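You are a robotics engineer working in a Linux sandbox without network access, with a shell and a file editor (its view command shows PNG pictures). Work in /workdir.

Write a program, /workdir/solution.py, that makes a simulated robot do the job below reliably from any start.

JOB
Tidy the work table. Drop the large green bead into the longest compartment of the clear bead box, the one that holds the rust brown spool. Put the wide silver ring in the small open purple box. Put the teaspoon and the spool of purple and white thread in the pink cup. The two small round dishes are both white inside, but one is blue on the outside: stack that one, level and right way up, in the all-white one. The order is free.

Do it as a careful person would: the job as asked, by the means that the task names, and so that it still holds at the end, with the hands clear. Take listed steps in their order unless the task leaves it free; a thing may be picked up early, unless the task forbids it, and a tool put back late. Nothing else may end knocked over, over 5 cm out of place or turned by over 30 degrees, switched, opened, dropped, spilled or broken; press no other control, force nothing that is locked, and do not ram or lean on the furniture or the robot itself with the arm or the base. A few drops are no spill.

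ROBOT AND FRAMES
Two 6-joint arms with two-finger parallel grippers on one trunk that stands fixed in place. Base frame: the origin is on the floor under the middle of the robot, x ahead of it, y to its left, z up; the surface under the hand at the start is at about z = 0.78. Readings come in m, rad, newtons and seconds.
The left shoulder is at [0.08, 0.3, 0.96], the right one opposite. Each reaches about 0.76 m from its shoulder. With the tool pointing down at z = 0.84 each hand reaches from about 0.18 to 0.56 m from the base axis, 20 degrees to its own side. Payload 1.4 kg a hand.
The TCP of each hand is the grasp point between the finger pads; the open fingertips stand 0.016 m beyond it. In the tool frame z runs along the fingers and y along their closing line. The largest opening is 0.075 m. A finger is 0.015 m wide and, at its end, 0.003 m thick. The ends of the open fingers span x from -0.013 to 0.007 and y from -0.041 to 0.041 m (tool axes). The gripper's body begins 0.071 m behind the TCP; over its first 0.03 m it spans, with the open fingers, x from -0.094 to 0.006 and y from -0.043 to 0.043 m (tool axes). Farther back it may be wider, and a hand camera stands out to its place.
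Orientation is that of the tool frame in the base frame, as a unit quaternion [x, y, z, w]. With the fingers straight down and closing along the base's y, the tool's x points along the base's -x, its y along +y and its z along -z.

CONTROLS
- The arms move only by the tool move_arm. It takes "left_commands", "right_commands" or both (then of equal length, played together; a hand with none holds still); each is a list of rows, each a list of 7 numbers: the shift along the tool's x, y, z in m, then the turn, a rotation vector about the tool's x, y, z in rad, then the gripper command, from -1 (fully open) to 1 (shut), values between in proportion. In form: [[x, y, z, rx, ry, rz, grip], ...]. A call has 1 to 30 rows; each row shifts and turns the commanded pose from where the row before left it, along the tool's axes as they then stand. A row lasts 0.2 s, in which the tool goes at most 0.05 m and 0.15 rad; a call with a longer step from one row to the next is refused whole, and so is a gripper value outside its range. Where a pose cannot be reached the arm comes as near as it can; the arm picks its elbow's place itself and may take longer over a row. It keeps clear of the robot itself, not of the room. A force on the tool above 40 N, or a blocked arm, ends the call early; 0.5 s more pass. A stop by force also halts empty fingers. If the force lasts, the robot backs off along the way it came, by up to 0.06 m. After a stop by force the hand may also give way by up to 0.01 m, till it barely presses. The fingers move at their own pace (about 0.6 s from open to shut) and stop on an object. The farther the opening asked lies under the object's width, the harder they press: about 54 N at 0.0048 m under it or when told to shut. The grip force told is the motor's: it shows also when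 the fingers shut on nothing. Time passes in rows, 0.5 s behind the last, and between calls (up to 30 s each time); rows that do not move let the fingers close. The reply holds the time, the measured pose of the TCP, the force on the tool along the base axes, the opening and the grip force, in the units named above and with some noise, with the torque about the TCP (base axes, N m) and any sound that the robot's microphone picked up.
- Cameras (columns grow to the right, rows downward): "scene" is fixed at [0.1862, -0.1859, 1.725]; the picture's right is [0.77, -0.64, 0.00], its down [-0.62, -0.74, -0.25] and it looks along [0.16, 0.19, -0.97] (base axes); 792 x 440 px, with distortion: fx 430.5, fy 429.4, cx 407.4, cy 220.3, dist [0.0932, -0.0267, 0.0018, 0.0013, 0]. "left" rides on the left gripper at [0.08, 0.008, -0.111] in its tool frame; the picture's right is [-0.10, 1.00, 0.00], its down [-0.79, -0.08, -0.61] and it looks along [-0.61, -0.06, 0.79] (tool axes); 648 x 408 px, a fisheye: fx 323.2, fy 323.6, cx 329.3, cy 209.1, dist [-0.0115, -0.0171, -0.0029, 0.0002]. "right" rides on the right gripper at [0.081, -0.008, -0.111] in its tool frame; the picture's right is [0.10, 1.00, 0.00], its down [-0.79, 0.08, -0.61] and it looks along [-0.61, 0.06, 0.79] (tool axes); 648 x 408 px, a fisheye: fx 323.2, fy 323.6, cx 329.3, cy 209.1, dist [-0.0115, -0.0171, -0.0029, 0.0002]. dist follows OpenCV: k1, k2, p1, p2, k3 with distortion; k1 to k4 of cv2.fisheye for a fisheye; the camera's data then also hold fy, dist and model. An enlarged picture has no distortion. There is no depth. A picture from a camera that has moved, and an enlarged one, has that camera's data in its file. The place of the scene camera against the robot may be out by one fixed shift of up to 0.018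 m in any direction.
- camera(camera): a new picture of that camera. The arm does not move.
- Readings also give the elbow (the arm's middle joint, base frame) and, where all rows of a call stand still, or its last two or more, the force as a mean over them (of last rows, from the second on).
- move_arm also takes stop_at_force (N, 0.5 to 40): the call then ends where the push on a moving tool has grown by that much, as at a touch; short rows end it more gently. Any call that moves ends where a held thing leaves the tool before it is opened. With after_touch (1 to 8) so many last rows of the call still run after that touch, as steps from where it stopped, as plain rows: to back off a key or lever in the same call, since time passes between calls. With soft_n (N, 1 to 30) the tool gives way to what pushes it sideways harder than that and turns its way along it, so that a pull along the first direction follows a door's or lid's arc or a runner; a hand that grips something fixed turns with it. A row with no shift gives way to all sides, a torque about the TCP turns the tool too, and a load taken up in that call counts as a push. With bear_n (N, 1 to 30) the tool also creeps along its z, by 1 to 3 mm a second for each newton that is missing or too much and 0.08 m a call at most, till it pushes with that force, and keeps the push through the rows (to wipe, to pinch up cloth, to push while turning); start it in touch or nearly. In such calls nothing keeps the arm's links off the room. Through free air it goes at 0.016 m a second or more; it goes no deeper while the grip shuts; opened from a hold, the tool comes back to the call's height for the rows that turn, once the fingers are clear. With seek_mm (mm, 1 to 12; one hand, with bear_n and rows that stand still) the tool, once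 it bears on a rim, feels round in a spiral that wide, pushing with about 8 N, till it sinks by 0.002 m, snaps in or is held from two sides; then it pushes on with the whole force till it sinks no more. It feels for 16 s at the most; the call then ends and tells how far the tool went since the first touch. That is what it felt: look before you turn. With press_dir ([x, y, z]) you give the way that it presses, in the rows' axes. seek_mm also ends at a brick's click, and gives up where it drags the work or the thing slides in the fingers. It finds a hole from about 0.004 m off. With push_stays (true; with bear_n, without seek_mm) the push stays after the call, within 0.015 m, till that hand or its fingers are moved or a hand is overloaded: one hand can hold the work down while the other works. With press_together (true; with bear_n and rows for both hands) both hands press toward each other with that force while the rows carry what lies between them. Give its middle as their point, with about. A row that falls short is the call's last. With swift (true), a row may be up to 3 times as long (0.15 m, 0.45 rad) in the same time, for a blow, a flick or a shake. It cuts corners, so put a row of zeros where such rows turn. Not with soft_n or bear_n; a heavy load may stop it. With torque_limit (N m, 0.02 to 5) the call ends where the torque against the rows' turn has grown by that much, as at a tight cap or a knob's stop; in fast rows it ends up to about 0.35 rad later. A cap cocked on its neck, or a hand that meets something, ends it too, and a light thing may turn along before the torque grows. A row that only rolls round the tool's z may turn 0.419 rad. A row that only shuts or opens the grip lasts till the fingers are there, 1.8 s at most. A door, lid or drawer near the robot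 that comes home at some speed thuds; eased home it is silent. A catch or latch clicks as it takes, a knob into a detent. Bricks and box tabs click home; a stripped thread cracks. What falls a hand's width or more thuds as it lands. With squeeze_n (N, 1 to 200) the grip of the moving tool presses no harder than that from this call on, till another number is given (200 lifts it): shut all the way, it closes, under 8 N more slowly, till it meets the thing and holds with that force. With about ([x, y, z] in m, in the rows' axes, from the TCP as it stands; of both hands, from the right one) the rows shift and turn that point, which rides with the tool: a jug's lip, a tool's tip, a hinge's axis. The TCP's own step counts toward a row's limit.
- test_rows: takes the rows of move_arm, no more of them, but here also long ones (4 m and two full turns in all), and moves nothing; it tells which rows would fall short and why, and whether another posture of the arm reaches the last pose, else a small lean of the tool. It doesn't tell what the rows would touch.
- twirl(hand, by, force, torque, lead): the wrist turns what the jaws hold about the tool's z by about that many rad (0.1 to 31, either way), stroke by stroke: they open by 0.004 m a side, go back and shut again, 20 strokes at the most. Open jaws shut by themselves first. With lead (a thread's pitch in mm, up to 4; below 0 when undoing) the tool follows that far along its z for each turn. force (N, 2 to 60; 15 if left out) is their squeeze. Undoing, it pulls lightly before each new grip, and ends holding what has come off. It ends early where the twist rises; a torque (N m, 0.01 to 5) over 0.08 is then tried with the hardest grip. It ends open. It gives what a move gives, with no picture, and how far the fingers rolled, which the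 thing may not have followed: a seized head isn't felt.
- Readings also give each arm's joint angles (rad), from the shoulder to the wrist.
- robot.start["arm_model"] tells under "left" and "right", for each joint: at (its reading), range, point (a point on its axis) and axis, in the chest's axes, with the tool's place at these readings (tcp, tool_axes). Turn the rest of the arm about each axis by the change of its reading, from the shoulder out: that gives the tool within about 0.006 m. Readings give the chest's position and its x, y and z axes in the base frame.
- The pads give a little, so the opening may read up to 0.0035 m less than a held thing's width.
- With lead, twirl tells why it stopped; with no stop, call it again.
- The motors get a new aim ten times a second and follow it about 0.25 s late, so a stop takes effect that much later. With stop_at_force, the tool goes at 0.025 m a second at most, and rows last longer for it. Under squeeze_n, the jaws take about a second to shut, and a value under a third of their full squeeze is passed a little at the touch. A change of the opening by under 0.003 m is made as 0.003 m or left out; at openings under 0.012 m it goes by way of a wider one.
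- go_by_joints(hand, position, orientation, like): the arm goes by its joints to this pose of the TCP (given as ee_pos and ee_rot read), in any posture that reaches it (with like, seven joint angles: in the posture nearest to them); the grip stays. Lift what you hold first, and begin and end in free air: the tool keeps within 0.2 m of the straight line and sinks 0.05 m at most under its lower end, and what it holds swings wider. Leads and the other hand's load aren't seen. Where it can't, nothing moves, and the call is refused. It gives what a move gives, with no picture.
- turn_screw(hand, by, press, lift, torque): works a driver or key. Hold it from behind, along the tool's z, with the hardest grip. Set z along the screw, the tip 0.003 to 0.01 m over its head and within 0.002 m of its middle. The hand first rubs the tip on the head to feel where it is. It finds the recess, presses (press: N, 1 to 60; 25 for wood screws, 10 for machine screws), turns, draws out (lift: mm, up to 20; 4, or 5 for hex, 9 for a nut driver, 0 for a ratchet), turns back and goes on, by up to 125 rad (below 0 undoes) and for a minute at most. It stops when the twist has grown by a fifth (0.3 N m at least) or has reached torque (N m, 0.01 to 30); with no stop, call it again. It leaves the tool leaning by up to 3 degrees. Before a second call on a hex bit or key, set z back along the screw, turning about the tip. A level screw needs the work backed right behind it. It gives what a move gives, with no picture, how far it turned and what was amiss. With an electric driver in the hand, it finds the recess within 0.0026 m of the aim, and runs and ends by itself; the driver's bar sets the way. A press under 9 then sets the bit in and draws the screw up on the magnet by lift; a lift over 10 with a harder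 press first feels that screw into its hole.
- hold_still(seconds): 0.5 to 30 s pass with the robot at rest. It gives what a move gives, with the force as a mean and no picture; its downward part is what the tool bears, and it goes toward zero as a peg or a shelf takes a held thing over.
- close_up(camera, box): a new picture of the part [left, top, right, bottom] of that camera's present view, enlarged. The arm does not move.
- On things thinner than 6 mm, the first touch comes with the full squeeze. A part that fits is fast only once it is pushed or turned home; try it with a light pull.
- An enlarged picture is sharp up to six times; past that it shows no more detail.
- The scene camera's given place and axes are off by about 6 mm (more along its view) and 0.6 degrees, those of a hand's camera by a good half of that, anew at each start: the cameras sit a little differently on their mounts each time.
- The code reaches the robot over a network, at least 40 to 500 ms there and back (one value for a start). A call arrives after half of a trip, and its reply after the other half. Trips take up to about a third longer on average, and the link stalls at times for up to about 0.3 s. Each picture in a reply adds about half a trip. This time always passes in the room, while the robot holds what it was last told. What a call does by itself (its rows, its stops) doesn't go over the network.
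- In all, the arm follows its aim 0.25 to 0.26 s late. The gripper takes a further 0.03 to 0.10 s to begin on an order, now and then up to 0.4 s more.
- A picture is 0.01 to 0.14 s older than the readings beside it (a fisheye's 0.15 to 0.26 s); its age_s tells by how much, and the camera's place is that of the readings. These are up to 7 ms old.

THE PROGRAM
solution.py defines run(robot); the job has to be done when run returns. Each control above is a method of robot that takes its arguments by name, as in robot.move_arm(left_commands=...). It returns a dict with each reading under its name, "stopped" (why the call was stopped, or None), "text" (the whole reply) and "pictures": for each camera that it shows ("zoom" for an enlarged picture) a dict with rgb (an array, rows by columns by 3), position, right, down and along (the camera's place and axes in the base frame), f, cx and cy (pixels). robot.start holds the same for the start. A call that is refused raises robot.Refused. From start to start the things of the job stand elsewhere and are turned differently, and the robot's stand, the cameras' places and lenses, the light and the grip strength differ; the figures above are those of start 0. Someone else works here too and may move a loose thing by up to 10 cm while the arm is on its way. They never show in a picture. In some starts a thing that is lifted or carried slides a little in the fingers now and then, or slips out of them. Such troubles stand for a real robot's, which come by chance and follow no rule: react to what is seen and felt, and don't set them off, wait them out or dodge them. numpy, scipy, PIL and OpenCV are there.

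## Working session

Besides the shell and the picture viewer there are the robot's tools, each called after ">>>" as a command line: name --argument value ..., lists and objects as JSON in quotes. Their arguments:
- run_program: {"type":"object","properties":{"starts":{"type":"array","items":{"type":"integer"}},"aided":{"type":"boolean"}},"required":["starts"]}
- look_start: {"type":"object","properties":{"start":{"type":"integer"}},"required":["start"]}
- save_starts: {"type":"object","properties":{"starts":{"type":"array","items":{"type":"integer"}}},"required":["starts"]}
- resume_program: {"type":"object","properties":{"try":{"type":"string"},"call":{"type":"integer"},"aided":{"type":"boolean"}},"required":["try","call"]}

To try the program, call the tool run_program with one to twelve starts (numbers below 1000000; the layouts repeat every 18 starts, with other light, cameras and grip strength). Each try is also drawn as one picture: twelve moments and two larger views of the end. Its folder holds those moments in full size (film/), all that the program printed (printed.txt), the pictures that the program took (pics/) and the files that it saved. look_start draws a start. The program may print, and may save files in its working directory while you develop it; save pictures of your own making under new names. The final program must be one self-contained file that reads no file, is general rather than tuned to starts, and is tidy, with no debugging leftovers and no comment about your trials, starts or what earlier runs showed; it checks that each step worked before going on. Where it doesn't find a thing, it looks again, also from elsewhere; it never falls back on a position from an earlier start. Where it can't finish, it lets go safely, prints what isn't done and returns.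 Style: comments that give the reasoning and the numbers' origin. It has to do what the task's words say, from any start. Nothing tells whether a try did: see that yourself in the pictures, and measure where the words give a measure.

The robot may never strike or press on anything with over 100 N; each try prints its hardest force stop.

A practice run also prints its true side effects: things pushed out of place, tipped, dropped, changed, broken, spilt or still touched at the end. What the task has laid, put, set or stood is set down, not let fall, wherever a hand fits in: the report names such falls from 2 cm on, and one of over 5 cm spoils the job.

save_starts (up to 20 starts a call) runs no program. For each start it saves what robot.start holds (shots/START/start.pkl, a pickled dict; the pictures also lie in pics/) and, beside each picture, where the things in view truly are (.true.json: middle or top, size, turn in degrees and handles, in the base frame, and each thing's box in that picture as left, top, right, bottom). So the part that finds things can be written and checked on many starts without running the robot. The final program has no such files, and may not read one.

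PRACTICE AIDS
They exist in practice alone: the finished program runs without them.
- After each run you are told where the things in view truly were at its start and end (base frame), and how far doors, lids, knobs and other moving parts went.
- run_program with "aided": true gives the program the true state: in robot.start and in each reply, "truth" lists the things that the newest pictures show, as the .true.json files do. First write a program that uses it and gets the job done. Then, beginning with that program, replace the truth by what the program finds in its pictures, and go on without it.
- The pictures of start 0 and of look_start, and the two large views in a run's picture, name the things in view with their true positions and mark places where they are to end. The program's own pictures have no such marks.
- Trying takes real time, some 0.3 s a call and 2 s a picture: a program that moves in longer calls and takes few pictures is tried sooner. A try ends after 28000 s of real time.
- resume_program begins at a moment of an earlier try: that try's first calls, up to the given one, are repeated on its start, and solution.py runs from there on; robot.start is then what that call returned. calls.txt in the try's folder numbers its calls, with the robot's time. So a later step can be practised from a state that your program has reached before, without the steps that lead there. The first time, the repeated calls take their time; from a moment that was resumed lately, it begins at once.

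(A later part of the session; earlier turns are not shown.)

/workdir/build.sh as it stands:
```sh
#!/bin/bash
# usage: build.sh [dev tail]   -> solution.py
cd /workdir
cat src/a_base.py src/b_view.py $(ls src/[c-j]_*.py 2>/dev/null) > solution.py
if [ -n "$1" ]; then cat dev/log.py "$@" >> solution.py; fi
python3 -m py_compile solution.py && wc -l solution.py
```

>>> run_program --starts '[214,215,216,217,218,219]'

```text
start 214: the program ran to its end; ended at 413 s after 237 calls; force stops 0; side effects: none; picture: runs/034_start214/film.png
truly, at the start (base frame, m): large green ceramic bead middle [0.383, -0.016, 0.787], turned -50.0 degrees; long cell of the bead box top [0.61, 0.05, 0.786], turned -90.0 degrees; wide silver ring middle [0.324, 0.167, 0.783], turned -6.0 degrees; flat bracelet box middle [0.244, 0.176, 0.793], turned -98.0 degrees; bead spoon middle [0.228, 0.013, 0.787], turned 84.0 degrees; weighing cup middle [0.371, -0.103, 0.818], turned 13.0 degrees; spool of purple and white waxed thread middle [0.259, -0.117, 0.799], turned 135.0 degrees; dish for finished pieces middle [0.608, -0.235, 0.814], turned -90.0 degrees; trinket dish middle [0.26, -0.262, 0.792], turned 37.0 degrees; bead scale tare button middle [0.504, -0.29, 0.803], slid to -0.0 (shut 0.0, open 0.002); bead scale middle [0.59, -0.235, 0.793], turned -90.0 degrees; start key of the UV lamp middle [0.565, 0.475, 0.869], slid to -0.0 (shut 0.0, open 0.002); silver flower link middle [0.559, 0.149, 0.789], turned -114.0 degrees; silver flower link middle [0.572, 0.156, 0.788], turned -42.0 degrees; silver flower link middle [0.558, 0.135, 0.787], turned -48.0 degrees; ultrasonic cleaner middle [0.616, -0.44, 0.833], turned -90.0 degrees
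truly, at the end (base frame, m): large green ceramic bead middle [0.618, -0.008, 0.793], turned -137.0 degrees; long cell of the bead box top [0.61, 0.05, 0.786], turned -90.0 degrees; wide silver ring middle [0.242, 0.177, 0.786], turned 69.0 degrees; flat bracelet box middle [0.244, 0.176, 0.793], turned -98.0 degrees; bead spoon middle [0.369, -0.067, 0.851], turned -100.0 degrees; weighing cup middle [0.371, -0.103, 0.818], turned 13.0 degrees; spool of purple and white waxed thread middle [0.373, -0.109, 0.829], turned 108.0 degrees; dish for finished pieces middle [0.259, -0.266, 0.803], turned 18.0 degrees; trinket dish middle [0.26, -0.262, 0.792], turned 36.0 degrees; brass bangle middle [0.33, 0.65, 0.784], turned -90.0 degrees; lid middle [0.515, -0.59, 0.874], turned -90.0 degrees; jar of wooden beads middle [0.515, -0.59, 0.829], turned -90.0 degrees; start key of the ultrasonic cleaner middle [0.533, -0.44, 0.831], slid to -0.0 (shut 0.0, open 0.002); lid middle [0.515, -0.685, 0.874], turned -90.0 degrees; start key of the UV lamp middle [0.565, 0.475, 0.869], slid to -0.0 (shut 0.0, open 0.002); mould of pink resin gel middle [0.505, 0.65, 0.788], turned -90.0 degrees
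truly, parts that move: bead scale tare button slides from 0 (shut) to 2 (open) mm: -0 at the start, -0 to -0 on the way, -0 at the end; start key of the UV lamp slides from 0 (shut) to 2 (open) mm: -0 at the start, -0 to -0 on the way, -0 at the end; lid of the ultrasonic cleaner turns from 0 (shut) to 102 (open) degrees: -0 at the start, -0 to -0 on the way, -0 at the end; start key of the ultrasonic cleaner slides from 0 (shut) to 2 (open) mm: -0 at the start, -0 to -0 on the way, -0 at the end; tray of the UV lamp slides from 0 (shut) to 92 (open) mm: 0 at the start, 0 to 0 on the way, 0 at the end
The bead is in the bead box.
The ring is in the purple box.
The blue dish is in the white dish.
The spool is in the cup.
The spoon is in the cup.

start 215: the program ran to its end; ended at 416 s after 269 calls; force stops 0; side effects: none; picture: runs/034_start215/film.png
truly, at the start (base frame, m): large green ceramic bead middle [0.557, 0.214, 0.787], turned 175.0 degrees; long cell of the bead box top [0.76, 0.1, 0.786], turned -90.0 degrees; wide silver ring middle [0.508, 0.235, 0.783], turned 111.0 degrees; flat bracelet box middle [0.405, 0.16, 0.793], turned 103.0 degrees; bead spoon middle [0.419, 0.067, 0.787], turned 180.0 degrees; weighing cup middle [0.461, -0.023, 0.818], turned -165.0 degrees; spool of purple and white waxed thread middle [0.459, -0.134, 0.799], turned 87.0 degrees; dish for finished pieces middle [0.758, -0.185, 0.814], turned -90.0 degrees; trinket dish middle [0.474, -0.33, 0.792], turned 62.0 degrees; bead scale tare button middle [0.654, -0.24, 0.803], slid to -0.0 (shut 0.0, open 0.002); start key of the ultrasonic cleaner middle [0.683, -0.39, 0.831], slid to -0.0 (shut 0.0, open 0.002); silver flower link middle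 [0.709, 0.199, 0.789], turned -114.0 degrees; silver flower link middle [0.711, 0.207, 0.787], turned -10.0 degrees; silver flower link middle [0.708, 0.185, 0.787], turned -48.0 degrees; silver flower link middle [0.722, 0.206, 0.788], turned -42.0 degrees; silver flower link middle [0.719, 0.195, 0.788], turned -70.0 degrees
truly, at the end (base frame, m): large green ceramic bead middle [0.762, -0.001, 0.795], turned -3.0 degrees; long cell of the bead box top [0.76, 0.1, 0.786], turned -90.0 degrees; wide silver ring middle [0.405, 0.162, 0.786], turned 141.0 degrees; flat bracelet box middle [0.405, 0.16, 0.793], turned 103.0 degrees; bead spoon middle [0.489, -0.041, 0.852], turned 135.0 degrees; weighing cup middle [0.461, -0.023, 0.818], turned -166.0 degrees; spool of purple and white waxed thread middle [0.456, -0.023, 0.829], turned 133.0 degrees; dish for finished pieces middle [0.475, -0.333, 0.803], turned -141.0 degrees; trinket dish middle [0.472, -0.329, 0.792], turned 63.0 degrees; brass bangle middle [0.48, 0.7, 0.784], turned -90.0 degrees; lid middle [0.665, -0.54, 0.874], turned -90.0 degrees; jar of wooden beads middle [0.665, -0.54, 0.829], turned -90.0 degrees; lid middle [0.665, -0.635, 0.874], turned -90.0 degrees
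truly, parts that move: bead scale tare button slides from 0 (shut) to 2 (open) mm: -0 at the start, -0 to -0 on the way, -0 at the end; start key of the ultrasonic cleaner slides from 0 (shut) to 2 (open) mm: -0 at the start, -0 to -0 on the way, -0 at the end; lid of the ultrasonic cleaner turns from 0 (shut) to 102 (open) degrees: -0 at the start, -0 to -0 on the way, -0 at the end; start key of the UV lamp slides from 0 (shut) to 2 (open) mm: -0 at the start, -0 to -0 on the way, -0 at the end
The bead is in the bead box.
The ring is in the purple box.
The blue dish is in the white dish.
The spool is in the cup.
The spoon is in the cup.

start 216: the program ran to its end; ended at 495 s after 243 calls; force stops 0; side effects: none; picture: runs/034_start216/film.png
truly, at the start (base frame, m): large green ceramic bead middle [0.419, 0.223, 0.787], turned -47.0 degrees; long cell of the bead box top [0.66, 0.15, 0.786], turned -90.0 degrees; wide silver ring middle [0.439, 0.352, 0.783], turned 33.0 degrees; flat bracelet box middle [0.338, 0.222, 0.793], turned -162.0 degrees; bead spoon middle [0.318, 0.094, 0.787], turned -19.0 degrees; weighing cup middle [0.462, -0.003, 0.818], turned -85.0 degrees; spool of purple and white waxed thread middle [0.334, -0.011, 0.799], turned 95.0 degrees; dish for finished pieces middle [0.658, -0.135, 0.814], turned -90.0 degrees; trinket dish middle [0.338, -0.169, 0.792], turned -166.0 degrees; start key of the ultrasonic cleaner middle [0.583, -0.34, 0.831], slid to -0.0 (shut 0.0, open 0.002); bead scale tare button middle [0.554, -0.19, 0.803], slid to -0.0 (shut 0.0, open 0.002); silver flower link middle [0.609, 0.249, 0.789], turned -114.0 degrees; silver flower link middle [0.608, 0.235, 0.787], turned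 -48.0 degrees; silver flower link middle [0.619, 0.245, 0.788], turned -70.0 degrees; silver flower link middle [0.622, 0.256, 0.788], turned -42.0 degrees; lid middle [0.565, -0.49, 0.874], turned -90.0 degrees
truly, at the end (base frame, m): large green ceramic bead middle [0.667, 0.095, 0.793], turned 30.0 degrees; long cell of the bead box top [0.66, 0.15, 0.786], turned -90.0 degrees; wide silver ring middle [0.338, 0.223, 0.786], turned 32.0 degrees; flat bracelet box middle [0.338, 0.222, 0.793], turned -162.0 degrees; bead spoon middle [0.5, -0.005, 0.85], turned -173.0 degrees; weighing cup middle [0.464, -0.004, 0.818], turned -84.0 degrees; spool of purple and white waxed thread middle [0.459, 0.0, 0.829], turned 163.0 degrees; dish for finished pieces middle [0.337, -0.166, 0.803], turned -28.0 degrees; trinket dish middle [0.338, -0.169, 0.792], turned -166.0 degrees; lid middle [0.565, -0.49, 0.874], turned -90.0 degrees; lid middle [0.565, -0.585, 0.874], turned -90.0 degrees; jar of wooden beads middle [0.565, -0.49, 0.829], turned -90.0 degrees; jar of turquoise glass beads middle [0.565, -0.585, 0.829], turned -90.0 degrees; start key of the ultrasonic cleaner middle [0.583, -0.34, 0.831], slid to -0.0 (shut 0.0, open 0.002)
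truly, parts that move: start key of the ultrasonic cleaner slides from 0 (shut) to 2 (open) mm: -0 at the start, -0 to -0 on the way, -0 at the end; bead scale tare button slides from 0 (shut) to 2 (open) mm: -0 at the start, -0 to -0 on the way, -0 at the end; lid of the ultrasonic cleaner turns from 0 (shut) to 102 (open) degrees: -0 at the start, -0 to -0 on the way, -0 at the end; start key of the UV lamp slides from 0 (shut) to 2 (open) mm: -0 at the start, -0 to -0 on the way, -0 at the end; tray of the UV lamp slides from 0 (shut) to 92 (open) mm: 0 at the start, 0 to 0 on the way, 0 at the end
The bead is in the bead box.
The ring is in the purple box.
The blue dish is in the white dish.
The spool is in the cup.
The spoon is in the cup.

start 217: the program ran to its end; ended at 428 s after 266 calls; force stops 0; side effects: none; picture: runs/034_start217/film.png
truly, at the start (base frame, m): large green ceramic bead middle [0.443, 0.047, 0.787], turned -102.0 degrees; long cell of the bead box top [0.66, 0.1, 0.786], turned -90.0 degrees; wide silver ring middle [0.458, 0.284, 0.783], turned -92.0 degrees; flat bracelet box middle [0.374, 0.21, 0.793], turned -48.0 degrees; bead spoon middle [0.312, 0.058, 0.787], turned 5.0 degrees; weighing cup middle [0.436, -0.024, 0.818], turned 176.0 degrees; spool of purple and white waxed thread middle [0.333, -0.04, 0.799], turned 86.0 degrees; dish for finished pieces middle [0.658, -0.185, 0.814], turned -90.0 degrees; trinket dish middle [0.392, -0.229, 0.792], turned -148.0 degrees; bead scale tare button middle [0.554, -0.24, 0.803], slid to -0.0 (shut 0.0, open 0.002); start key of the ultrasonic cleaner middle [0.583, -0.39, 0.831], slid to -0.0 (shut 0.0, open 0.002); silver flower link middle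 [0.609, 0.199, 0.789], turned -114.0 degrees; silver flower link middle [0.622, 0.206, 0.788], turned -42.0 degrees; silver flower link middle [0.619, 0.195, 0.788], turned -70.0 degrees; ultrasonic cleaner middle [0.666, -0.39, 0.833], turned -90.0 degrees; bead scale middle [0.64, -0.185, 0.793], turned -90.0 degrees
truly, at the end (base frame, m): large green ceramic bead middle [0.649, 0.037, 0.795], turned 94.0 degrees; long cell of the bead box top [0.66, 0.1, 0.786], turned -90.0 degrees; wide silver ring middle [0.373, 0.211, 0.786], turned -46.0 degrees; flat bracelet box middle [0.374, 0.21, 0.793], turned -48.0 degrees; bead spoon middle [0.433, -0.053, 0.853], turned 57.0 degrees; weighing cup middle [0.436, -0.024, 0.818], turned 176.0 degrees; spool of purple and white waxed thread middle [0.437, -0.023, 0.829], turned 153.0 degrees; dish for finished pieces middle [0.395, -0.226, 0.803], turned -52.0 degrees; trinket dish middle [0.391, -0.23, 0.792], turned -148.0 degrees; lid middle [0.565, -0.54, 0.874], turned -90.0 degrees; lid middle [0.565, -0.635, 0.874], turned -90.0 degrees; jar of wooden beads middle [0.565, -0.54, 0.829], turned -90.0 degrees; jar of turquoise glass beads middle [0.565, -0.635, 0.829], turned -90.0 degrees; start key of the ultrasonic cleaner middle [0.583, -0.39, 0.831], slid to -0.0 (shut 0.0, open 0.002); bead scale tare button middle [0.554, -0.24, 0.803], slid to -0.0 (shut 0.0, open 0.002)
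truly, parts that move: bead scale tare button slides from 0 (shut) to 2 (open) mm: -0 at the start, -0 to -0 on the way, -0 at the end; start key of the ultrasonic cleaner slides from 0 (shut) to 2 (open) mm: -0 at the start, -0 to -0 on the way, -0 at the end; lid of the ultrasonic cleaner turns from 0 (shut) to 102 (open) degrees: -0 at the start, -0 to -0 on the way, -0 at the end; start key of the UV lamp slides from 0 (shut) to 2 (open) mm: -0 at the start, -0 to -0 on the way, -0 at the end; tray of the UV lamp slides from 0 (shut) to 92 (open) mm: 0 at the start, 0 to 0 on the way, 0 at the end
Setback with the bead: the bead is not where it was.
The bead is in the bead box.
The ring is in the purple box.
The blue dish is in the white dish.
The spool is in the cup.
The spoon is in the cup.

start 218: the program ran to its end; ended at 741 s after 451 calls; force stops 0; side effects: none; picture: runs/034_start218/film.png
truly, at the start (base frame, m): large green ceramic bead middle [0.487, 0.198, 0.787], turned 96.0 degrees; long cell of the bead box top [0.76, 0.1, 0.786], turned -90.0 degrees; wide silver ring middle [0.432, 0.172, 0.783], turned 0.0 degrees; flat bracelet box middle [0.435, 0.266, 0.793], turned 1.0 degrees; bead spoon middle [0.403, -0.077, 0.787], turned -110.0 degrees; weighing cup middle [0.569, 0.025, 0.818], turned 58.0 degrees; spool of purple and white waxed thread middle [0.521, -0.122, 0.799], turned 48.0 degrees; dish for finished pieces middle [0.758, -0.185, 0.814], turned -90.0 degrees; trinket dish middle [0.47, -0.299, 0.792], turned -92.0 degrees; bead scale tare button middle [0.654, -0.24, 0.803], slid to -0.0 (shut 0.0, open 0.002); start key of the ultrasonic cleaner middle [0.683, -0.39, 0.831], slid to -0.0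 (shut 0.0, open 0.002); silver flower link middle [0.709, 0.199, 0.789], turned -114.0 degrees; silver flower link middle [0.711, 0.207, 0.787], turned -10.0 degrees; silver flower link middle [0.708, 0.185, 0.787], turned -48.0 degrees; silver flower link middle [0.722, 0.206, 0.788], turned -42.0 degrees; silver flower link middle [0.719, 0.195, 0.788], turned -70.0 degrees
truly, at the end (base frame, m): large green ceramic bead middle [0.762, 0.064, 0.795], turned -74.0 degrees; long cell of the bead box top [0.76, 0.1, 0.786], turned -90.0 degrees; wide silver ring middle [0.436, 0.265, 0.786], turned 180.0 degrees; flat bracelet box middle [0.435, 0.266, 0.793], turned 1.0 degrees; bead spoon middle [0.578, -0.005, 0.853], turned 100.0 degrees; weighing cup middle [0.569, 0.025, 0.818], turned 58.0 degrees; spool of purple and white waxed thread middle [0.569, 0.027, 0.829], turned 122.0 degrees; dish for finished pieces middle [0.472, -0.296, 0.803], turned -104.0 degrees; trinket dish middle [0.472, -0.3, 0.792], turned -92.0 degrees; brass bangle middle [0.48, 0.7, 0.784], turned -90.0 degrees; lid middle [0.665, -0.54, 0.874], turned -90.0 degrees; lid middle [0.665, -0.635, 0.874], turned -90.0 degrees; jar of wooden beads middle [0.665, -0.54, 0.829], turned -90.0 degrees
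truly, parts that move: bead scale tare button slides from 0 (shut) to 2 (open) mm: -0 at the start, -0 to -0 on the way, -0 at the end; start key of the ultrasonic cleaner slides from 0 (shut) to 2 (open) mm: -0 at the start, -0 to -0 on the way, -0 at the end; lid of the ultrasonic cleaner turns from 0 (shut) to 102 (open) degrees: -0 at the start, -0 to -0 on the way, -0 at the end; start key of the UV lamp slides from 0 (shut) to 2 (open) mm: -0 at the start, -0 to -0 on the way, -0 at the end
Setback with the blue dish: the blue dish is not where it was.
Setback with the spool: the spool cannot be put down as it is held.
Setback with the spool: the spool cannot be put down as it is held.
Setback with the spool: the spool cannot be put down as it is held.
The bead is in the bead box.
The ring is in the purple box.
The blue dish is in the white dish.
The spool is in the cup.
The spoon is in the cup.

start 219: the program ran to its end; ended at 402 s after 258 calls; force stops 0; side effects: none; picture: runs/034_start219/film.png
truly, at the start (base frame, m): large green ceramic bead middle [0.524, 0.173, 0.787], turned -119.0 degrees; long cell of the bead box top [0.71, 0.05, 0.786], turned -90.0 degrees; wide silver ring middle [0.464, 0.306, 0.783], turned -63.0 degrees; flat bracelet box middle [0.387, 0.19, 0.793], turned 83.0 degrees; bead spoon middle [0.396, 0.009, 0.787], turned -178.0 degrees; weighing cup middle [0.507, -0.092, 0.818], turned -94.0 degrees; spool of purple and white waxed thread middle [0.407, -0.144, 0.799], turned 104.0 degrees; dish for finished pieces middle [0.708, -0.235, 0.814], turned -90.0 degrees; trinket dish middle [0.448, -0.39, 0.792], turned 179.0 degrees; bead scale tare button middle [0.604, -0.29, 0.803],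 slid to -0.0 (shut 0.0, open 0.002); start key of the ultrasonic cleaner middle [0.633, -0.44, 0.831], slid to -0.0 (shut 0.0, open 0.002); bead scale middle [0.69, -0.235, 0.793], turned -90.0 degrees; start key of the UV lamp middle [0.665, 0.475, 0.869], slid to -0.0 (shut 0.0, open 0.002); silver flower link middle [0.659, 0.149, 0.789], turned -114.0 degrees; silver flower link middle [0.658, 0.135, 0.787], turned -48.0 degrees; ultrasonic cleaner middle [0.716, -0.44, 0.833], turned -90.0 degrees
truly, at the end (base frame, m): large green ceramic bead middle [0.7, 0.009, 0.795], turned -58.0 degrees; long cell of the bead box top [0.71, 0.05, 0.786], turned -90.0 degrees; wide silver ring middle [0.386, 0.191, 0.786], turned -54.0 degrees; flat bracelet box middle [0.387, 0.19, 0.793], turned 83.0 degrees; bead spoon middle [0.505, -0.123, 0.852], turned 79.0 degrees; weighing cup middle [0.507, -0.092, 0.818], turned -94.0 degrees; spool of purple and white waxed thread middle [0.508, -0.089, 0.829], turned 38.0 degrees; dish for finished pieces middle [0.452, -0.39, 0.803], turned -84.0 degrees; trinket dish middle [0.448, -0.39, 0.792], turned 179.0 degrees; brass bangle middle [0.43, 0.65, 0.784], turned -90.0 degrees; lid middle [0.615, -0.59, 0.874], turned -90.0 degrees; jar of wooden beads middle [0.615, -0.59, 0.829], turned -90.0 degrees; lid middle [0.615, -0.685, 0.874], turned -90.0 degrees; start key of the ultrasonic cleaner middle [0.633, -0.44, 0.831], slid to -0.0 (shut 0.0, open 0.002); mould of pink resin gel middle [0.605, 0.65, 0.788], turned -90.0 degrees; start key of the UV lamp middle [0.665, 0.475, 0.869], slid to -0.0 (shut 0.0, open 0.002)
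truly, parts that move: bead scale tare button slides from 0 (shut) to 2 (open) mm: -0 at the start, -0 to -0 on the way, -0 at the end; start key of the ultrasonic cleaner slides from 0 (shut) to 2 (open) mm: -0 at the start, -0 to -0 on the way, -0 at the end; start key of the UV lamp slides from 0 (shut) to 2 (open) mm: -0 at the start, -0 to -0 on the way, -0 at the end; lid of the ultrasonic cleaner turns from 0 (shut) to 102 (open) degrees: -0 at the start, -0 to -0 on the way, -0 at the end; tray of the UV lamp slides from 0 (shut) to 92 (open) mm: 0 at the start, 0 to 0 on the way, 0 at the end
The bead is in the bead box.
The ring is in the purple box.
The blue dish is in the white dish.
The spool is in the cup.
The spoon is in the cup.
```

View /workdir/runs/034_start218/film.png

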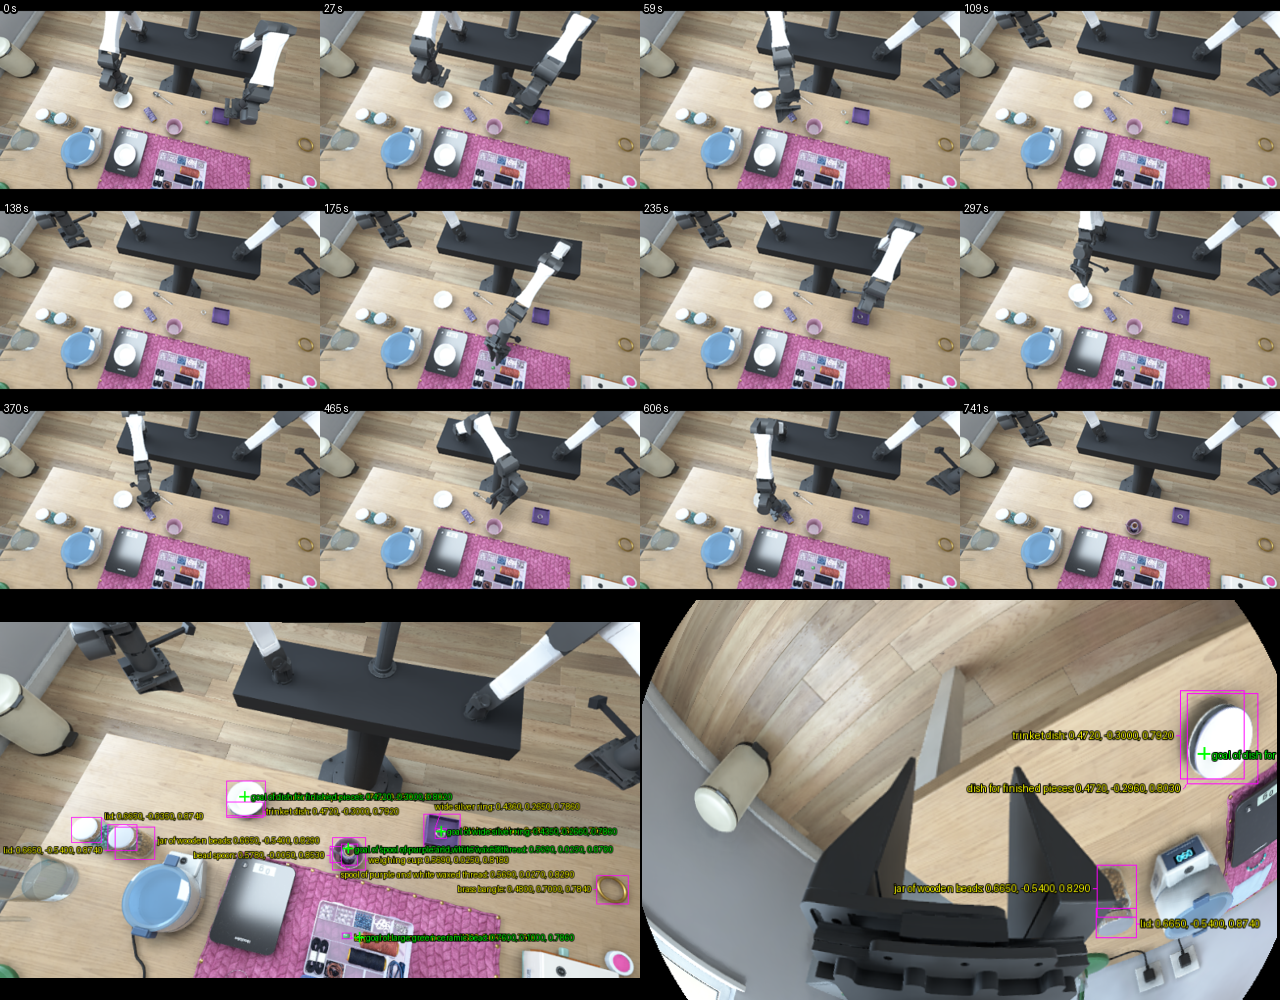

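```bash
cd /workdir && cp solution.py clean_032.py && cat tv.sh && cat dev/full.py | head -150
```

```text
#!/bin/bash
f=runs/$1/trace.txt
[ -f $f ] || f=$(ls runs/$1*/trace.txt | head -1)
sed -n "/${2:-GRASP}/,/${3:-zzzz}/p" $f | grep -v -E "  adv|  look|  opening . \\(0.0[0-7][0-9]|${X:-zzzz}" | cut -c1-${W:-170}
TRACE = open('trace.txt', 'w')
NAMES={'large green ceramic bead':'bead','wide silver ring':'ring','flat bracelet box':'purple box','long cell of the bead box':'bead box','bead spoon':'spoon','weighing cup':'cup','spool of purple and white waxed thread':'spool','dish for finished pieces':'blue dish','trinket dish':'white dish'}
DEV = {}
def tr(*a):
    R = DEV['R']; t = next((l[3]['t'] for l in LOG[::-1] if l[0] != 'note' and 't' in l[3]), 0)
    pics = sum(l[0] == 'camera' for l in LOG)
    print('%3d p%d %5.1f' % (R.n, pics, t), *a, file=TRACE, flush=True)
def mm(v): return '(' + ' '.join('%.1f' % (1000 * x) for x in v) + ')'
def vs_truth(th):
    T = {NAMES.get(k): v for k, v in DEV['R'].truth.items()}
    p = th.at(np.array([0, CELL_Y, 0])) if th.name == 'bead box' else th.middle
    s = '%s %s c%.2f s%.2f' % (th.name, p.round(3), th.contrast, th.seen)
    if th.name in T:
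        t = T[th.name]; P = th.shape.period
        s += ' err' + mm(p - np.array(t.get('centre') or t['top']))
        if P: s += ' %.0f' % np.degrees((heading_of(th.axes[:, 0]) - rad(t['yaw']) + P / 2) % P - P / 2)
    return s
def wrap_fn(owner, name, after=None, before=None):
    f = owner[name] if isinstance(owner, dict) else getattr(owner, name)
    def g(*a, **k):
        if before: before(*a, **k)
        t0 = time.process_time()
        try: r = f(*a, **k)
        except Setback as e:
            if not getattr(e, 'told', 0): tr('SETBACK in', name, e); e.told = 1
            raise
        DEV['dt'] = time.process_time() - t0
        if after: after(r, *a, **k)
        return r
    if isinstance(owner, dict): owner[name] = g
    else: setattr(owner, name, g)
def posetext(tcp, axes):
    z = axes[:, 2]
    return '%s h%d t%d camz%+.0f' % (tcp.round(3), np.degrees(heading_of(z)), np.degrees(np.arccos(np.clip(-z[2], -1, 1))), 1000 * (axes @ CAMERA_SEAT)[2])
def snap(bench):
    return dict(things={n: (t.position, t.axes) for n, t in bench.things.items()},
                held={a.name: (a.held.name, a.held.position, a.held.axes) for a in bench.arms if a.held})
def after_survey(r, b):
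    for th in b.things.values(): tr('survey', vs_truth(th))
    pickle.dump(dict(cal=[(a.offsets, a.mount, a.kin.shift) for a in b.arms], slabs=[s and vars(s) for s in (b.mat, b.scale)], clutter=b.clutter.astype(np.float32), **snap(b)), open('bench.pkl', 'wb'))
G = globals()
wrap_fn(Bench, '__init__', lambda r, b, robot: DEV.update(B=b))
wrap_fn(Bench, 'survey', after_survey)
wrap_fn(Bench, 'follow_up', lambda r, b, n, *a, **k: tr('follow_up', r, vs_truth(b.things[n]) if n in b.things else n))
wrap_fn(Bench, 'find_again', lambda r, b, n: tr('found', r, vs_truth(b.things[n]) if n in b.things else n), lambda b, n, *a: tr('find_again', n))
wrap_fn(Bench, 'travel', lambda r, b, a, g, *x: r or tr('NO WAY', a.name, posetext(*a.kin.pose(g))))
wrap_fn(Arm, 'look', lambda r, a: a.grain and (note('play', r.play), tr('  look', a.name[0], mm(a.pose[0] - a.kin.pose(a.read_angles + a.offsets)[0]))), lambda a: note('state', snap(DEV['B'])))
wrap_fn(Arm, 'advance', lambda r, a, *x, **k: tr('  adv' if r else 'BLOCKED', a.name[0], mm(a.miss), 'lead', mm(a.kin.pose(a.command)[0] - a.kin.pose(a.aim)[0]), 'z%.4f' % a.pose[0][2], 'F', np.round(a.readings[a.name + '_ft_force'])))
wrap_fn(Arm, 'allows', lambda r, a, p: r or tr('DISALLOWED', a.name, posetext(*a.kin.pose(p[-1])), LOG[-1][3].get('text', '')[:200].replace(chr(10), ' ')))
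wrap_fn(Arm, 'set_opening', lambda r, a, *x, **k: tr('  opening', a.name[0], x, a.opening, a.readings[a.name + '_grip_force'], a.pose[0].round(4)))
wrap_fn(G, 'plan_grasp', lambda r, b, j, *a: tr('GRASP' if not any(x.held for x in b.arms) else '  prospect', j.name, '%.0f' % r[0], r[1] and r[1].name, r[1] and posetext(r[2].tcps, r[2].axes), 'cpu%.0f' % DEV['dt']))
def after_place(r, b, arm, j, held, *a):
    if arm.held is held and r[1] is not None:
        th = held.out_of(r[1].tcps, r[1].axes)
        tr('PLACE', j.name, '%.0f' % r[0], posetext(r[1].tcps, r[1].axes), 'low%.3f' % th.at(th.shape.points)[:, 2].min(), 'held', mm(held.middle), held.axes[:, 0].round(2), held.axes[:, 2].round(2), 'c%.2f' % held.contrast, 'open', arm.opening, vs_truth(arm.carried()).split('err')[-1])
wrap_fn(G, 'plan_place', after_place)
wrap_fn(G, 'is_done', lambda r, b, j, *a: tr('DONE', j.name, r, vs_truth(b.things[j.name]) if j.name in b.things else ''))
for n_ in ('take', 'put', 'lay_down', 'close_in'): wrap_fn(G, n_)
_run = run
def run(robot):
    def body(R):
        DEV['R'] = R; _run(R)
    dev_run(robot, body)

def before_let_go(bench, arm, *a):
    if DEV['R'].truth: DEV['R'].camera(camera=arm.name)
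    th = arm.carried()
    tr('RELEASE', vs_truth(th), 'low%.3f' % th.at(th.shape.points)[:, 2].min(), 'tilt', DEV['R'].truth.get({v: k for k, v in NAMES.items()}[th.name], {}).get('tilt'))
wrap_fn(G, 'let_go', None, before_let_go)
def in_hand_after(r, j, b, arm, v, beside):
    if r is not None: tr('HOLD', 'moved %.1f' % (1000 * apart(arm.carried(), r)), 'turn %.1f' % np.degrees(np.linalg.norm(turn_between(arm.carried().axes, r.axes))), vs_truth(r), 'tilt %.0f' % np.degrees(np.arccos(r.axes[2, 2])), DEV['R'].truth.get({v: k for k, v in NAMES.items()}[r.name], {}).get('tilt'))
    elif j.name != 'spoon' or len(beside) > 2: tr('HOLD unseen', j.name)
for c_ in (DishJob, SpoolJob, SpoonJob): wrap_fn(c_, 'in_hand', in_hand_after)
wrap_fn(Bench, 'notice_changes', lambda r, b, *a: [tr('NOTICED', vs_truth(t)) for n, t in b.things.items() if t is not DEV['nb'].get(n)], lambda b, *a: DEV.update(nb=dict(b.things)))
wrap_fn(Bench, 'cup_has_fallen', lambda r, b: tr('cup fallen?', r))
```

```bash
cd /workdir && ./build.sh dev/full.py
```

```text
2234 solution.py
```

>>> run_program --starts '[218]' --aided true

```text
start 218: the program ran to its end; ended at 604 s after 389 calls; force stops 0; side effects: none; picture: runs/035_start218/film.png
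truly, at the start (base frame, m): large green ceramic bead middle [0.487, 0.198, 0.787], turned 96.0 degrees; long cell of the bead box top [0.76, 0.1, 0.786], turned -90.0 degrees; wide silver ring middle [0.432, 0.172, 0.783], turned 0.0 degrees; flat bracelet box middle [0.435, 0.266, 0.793], turned 1.0 degrees; bead spoon middle [0.403, -0.077, 0.787], turned -110.0 degrees; weighing cup middle [0.569, 0.025, 0.818], turned 58.0 degrees; spool of purple and white waxed thread middle [0.521, -0.122, 0.799], turned 48.0 degrees; dish for finished pieces middle [0.758, -0.185, 0.814], turned -90.0 degrees; trinket dish middle [0.47, -0.299, 0.792], turned -92.0 degrees; bead scale tare button middle [0.654, -0.24, 0.803], slid to -0.0 (shut 0.0, open 0.002); start key of the ultrasonic cleaner middle [0.683, -0.39, 0.831], slid to -0.0 (shut 0.0, open 0.002); silver flower link middle [0.709, 0.199, 0.789], turned -114.0 degrees; silver flower link middle [0.711, 0.207, 0.787], turned -10.0 degrees; silver flower link middle [0.708, 0.185, 0.787], turned -48.0 degrees; silver flower link middle [0.722, 0.206, 0.788], turned -42.0 degrees; silver flower link middle [0.719, 0.195, 0.788], turned -70.0 degrees
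truly, at the end (base frame, m): large green ceramic bead middle [0.765, 0.079, 0.795], turned 90.0 degrees; long cell of the bead box top [0.76, 0.1, 0.786], turned -90.0 degrees; wide silver ring middle [0.435, 0.265, 0.786], turned 180.0 degrees; flat bracelet box middle [0.435, 0.266, 0.793], turned 1.0 degrees; bead spoon middle [0.566, -0.01, 0.852], turned 87.0 degrees; weighing cup middle [0.569, 0.025, 0.818], turned 58.0 degrees; spool of purple and white waxed thread middle [0.571, 0.029, 0.829], turned -121.0 degrees; dish for finished pieces middle [0.475, -0.3, 0.803], turned -102.0 degrees; trinket dish middle [0.47, -0.299, 0.792], turned -92.0 degrees; brass bangle middle [0.48, 0.7, 0.784], turned -90.0 degrees; lid middle [0.665, -0.54, 0.874], turned -90.0 degrees; lid middle [0.665, -0.635, 0.874], turned -90.0 degrees; jar of wooden beads middle [0.665, -0.54, 0.829], turned -90.0 degrees
truly, parts that move: bead scale tare button slides from 0 (shut) to 2 (open) mm: -0 at the start, -0 to -0 on the way, -0 at the end; start key of the ultrasonic cleaner slides from 0 (shut) to 2 (open) mm: -0 at the start, -0 to -0 on the way, -0 at the end; lid of the ultrasonic cleaner turns from 0 (shut) to 102 (open) degrees: -0 at the start, -0 to -0 on the way, -0 at the end; start key of the UV lamp slides from 0 (shut) to 2 (open) mm: -0 at the start, -0 to -0 on the way, -0 at the end
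Setback with the spool: the spool cannot be put down as it is held.
Setback with the spool: the spool cannot be put down as it is held.
The bead is in the bead box.
The ring is in the purple box.
The blue dish is in the white dish.
The spool is in the cup.
The spoon is in the cup.
calls 389 cpu 83
```

```bash
cd /workdir && cp clean_032.py solution.py && W=210 ./tv.sh 035_start218 "GRASP spool" "DONE spool"
```

```text
171 p48 290.4 GRASP spool -16 right [ 0.499 -0.15   0.804] h26 t43 camz+32 cpu1
175 p49 296.0 follow_up True spool [ 0.526 -0.122  0.799] c0.88 s1.00 err(4.5 -0.1 0.0) 1
178 p50 300.1 follow_up True spool [ 0.526 -0.121  0.799] c0.82 s1.00 err(5.3 0.7 0.0) 0
185 p50 310.0   opening r (0.0, 25) 0.0381 20.7 [ 0.5022 -0.147   0.8041]
186 p50 312.4 SETBACK in put the spool cannot be put down as it is held
187 p50 313.7   prospect spool -17 right [ 0.5   -0.15   0.805] h48 t39 camz+34 cpu1
190 p51 315.4 HOLD moved 34.0 turn 30.3 spool [ 0.521 -0.132  0.859] c0.47 s0.49 err(0.5 -9.1 -8.5) -12 tilt 28 1
196 p52 322.6 RELEASE spool [ 0.519 -0.132  0.816] c0.00 s0.00 err(0.1 -8.0 -9.1) -12 low0.781 tilt 2
206 p54 337.6 cup fallen? False
206 p54 337.6 find_again spool
214 p56 351.5 found True spool [ 0.538 -0.136  0.799] c0.85 s1.00 err(4.0 -0.4 0.0) -0
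216 p56 357.4 GRASP spool -17 right [ 0.519 -0.16   0.806] h51 t26 camz+63 cpu1
220 p57 362.6 follow_up True spool [ 0.537 -0.137  0.799] c0.91 s1.00 err(3.4 -1.3 0.0) -0
222 p58 365.6 follow_up True spool [ 0.537 -0.138  0.799] c0.87 s1.00 err(3.2 -2.0 0.0) -1
226 p58 372.3   opening r (0.0, 25) 0.0378 21.3 [ 0.518  -0.1623  0.804 ]
227 p58 375.0 SETBACK in put the spool cannot be put down as it is held
228 p58 376.3   prospect spool -18 right [ 0.515 -0.166  0.808] h51 t34 camz+47 cpu1
231 p59 378.1 HOLD moved 4.5 turn 2.2 spool [ 0.541 -0.135  0.87 ] c0.76 s0.77 err(4.5 0.2 -0.6) -1 tilt 2 59
237 p60 385.6 RELEASE spool [ 0.539 -0.135  0.8  ] c0.00 s0.00 err(5.8 0.8 -0.4) -1 low0.779 tilt 60
247 p62 399.9 cup fallen? False
247 p62 399.9 find_again spool
255 p64 414.5 found True spool [ 0.537 -0.137  0.799] c0.84 s1.00 err(4.0 -0.8 0.0) 0
257 p64 420.2 GRASP spool -19 right [ 0.514 -0.166  0.806] h52 t34 camz+47 cpu1
261 p65 425.6 follow_up True spool [ 0.538 -0.137  0.799] c0.91 s1.00 err(4.7 -0.6 0.0) -0
264 p66 429.6 follow_up True spool [ 0.538 -0.136  0.799] c0.85 s1.00 err(5.1 -0.2 0.0) 0
268 p66 436.4   opening r (0.0, 25) 0.0378 22.1 [ 0.515  -0.1657  0.8047]
269 p66 439.0 PLACE spool -17 [0.555 0.022 0.885] h-25 t62 camz+122 low0.802 held (-27.8 0.0 25.7) [-0.83  0.    0.56] [-0.56  0.   -0.83] c0.00 open 0.0378 (3.7 -0.2 0.5) 1
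276 p68 450.2 HOLD moved 3.2 turn 1.9 spool [0.561 0.029 0.927] c0.74 s0.95 err(1.0 1.0 -0.1) -10 tilt 97 85
276 p68 450.2 follow_up True cup [0.573 0.026 0.817] c0.82 s1.00 err(3.6 1.4 -0.5)
278 p68 456.5 PLACE spool -19 [0.557 0.023 0.884] h-25 t60 camz+123 low0.802 held (-27.5 0.0 24.0) [-0.81 -0.    0.59] [-0.59  0.   -0.81] c0.00 open 0.0378 (1.2 1.2 0.6) -9
282 p69 457.8 DISALLOWED left [0.555 0.166 0.992] h-80 t49 camz+18 left hand would fall short: row 19 (row 19: the arm would meet the other arm; short by 0.004 m and 0.017 rad; no clear posture reaches the last
283 p69 457.8 DISALLOWED left [0.555 0.166 0.992] h-80 t49 camz+18 left hand would fall short: row 19 (row 19: the arm would meet the other arm; short by 0.01 m and 0.017 rad; no clear posture reaches the last 
284 p69 457.8 DISALLOWED left [0.555 0.166 0.992] h-80 t49 camz+18 left hand would fall short: row 19 (row 19: the arm would meet the other arm; short by 0.004 m and 0.017 rad; no clear posture reaches the last
285 p69 457.8 DISALLOWED left [0.555 0.166 0.992] h-80 t49 camz+18 left hand would fall short: row 19 (row 19: the arm would meet the other arm; short by 0.011 m and 0.017 rad; no clear posture reaches the last
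286 p69 457.8 DISALLOWED left [0.555 0.166 0.992] h-80 t49 camz+18 left hand would fall short: row 19 (row 19: the arm would meet the other arm; short by 0.011 m and 0.017 rad; no clear posture reaches the last
287 p69 457.8 DISALLOWED left [0.555 0.166 0.992] h-80 t49 camz+18 left hand would fall short: row 19 (row 19: the arm would meet the other arm; short by 0.01 m and 0.017 rad; no clear posture reaches the last 
288 p69 457.8 DISALLOWED left [0.555 0.166 0.992] h-80 t49 camz+18 left hand would fall short: row 19 (row 19: the arm would meet the other arm; short by 0.009 m and 0.017 rad; no clear posture reaches the last
289 p69 457.8 DISALLOWED left [0.555 0.166 0.992] h-80 t49 camz+18 left hand would fall short: row 19 (row 19: the arm would meet the other arm; short by 0.011 m and 0.017 rad; no clear posture reaches the last
290 p69 457.8 DISALLOWED left [0.555 0.166 0.992] h-80 t49 camz+18 left hand would fall short: row 19 (row 19: the arm would meet the other arm; short by 0.01 m and 0.017 rad; no clear posture reaches the last 
290 p69 457.8 NO WAY left [0.555 0.166 0.992] h-80 t49 camz+18
294 p70 464.0 HOLD moved 0.9 turn 0.4 spool [0.563 0.026 0.929] c0.73 s0.94 err(1.2 1.9 1.5) -14 tilt 96 85
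294 p70 464.0 follow_up True cup [0.572 0.025 0.817] c0.83 s1.00 err(2.8 0.0 -0.5)
294 p70 464.0 PLACE spool -21 [0.556 0.021 0.884] h-25 t60 camz+124 low0.802 held (-27.1 0.0 23.4) [-0.81 -0.    0.59] [-0.59  0.   -0.81] c0.00 open 0.0378 (1.2 1.9 1.5) -14
301 p72 471.7 HOLD moved 1.1 turn 0.4 spool [0.565 0.021 0.91 ] c0.75 s0.94 err(0.9 0.5 -0.0) -11 tilt 96 84
301 p72 471.7 PLACE spool -21 [0.557 0.021 0.884] h-25 t60 camz+124 low0.802 held (-27.6 0.0 22.8) [-0.81 -0.    0.59] [-0.59  0.   -0.81] c0.00 open 0.0378 (0.9 0.5 -0.0) -11
308 p73 481.9 RELEASE spool [0.565 0.021 0.849] c0.00 s0.00 err(-0.1 1.3 -0.1) -12 low0.802 tilt 84
316 p75 491.4 follow_up True cup [0.572 0.025 0.817] c0.76 s0.76 err(3.2 0.2 -0.5)
316 p75 491.4 DONE spool True spool [0.573 0.024 0.828] c0.00 s0.00 err(2.4 0.2 -1.5) 23
```

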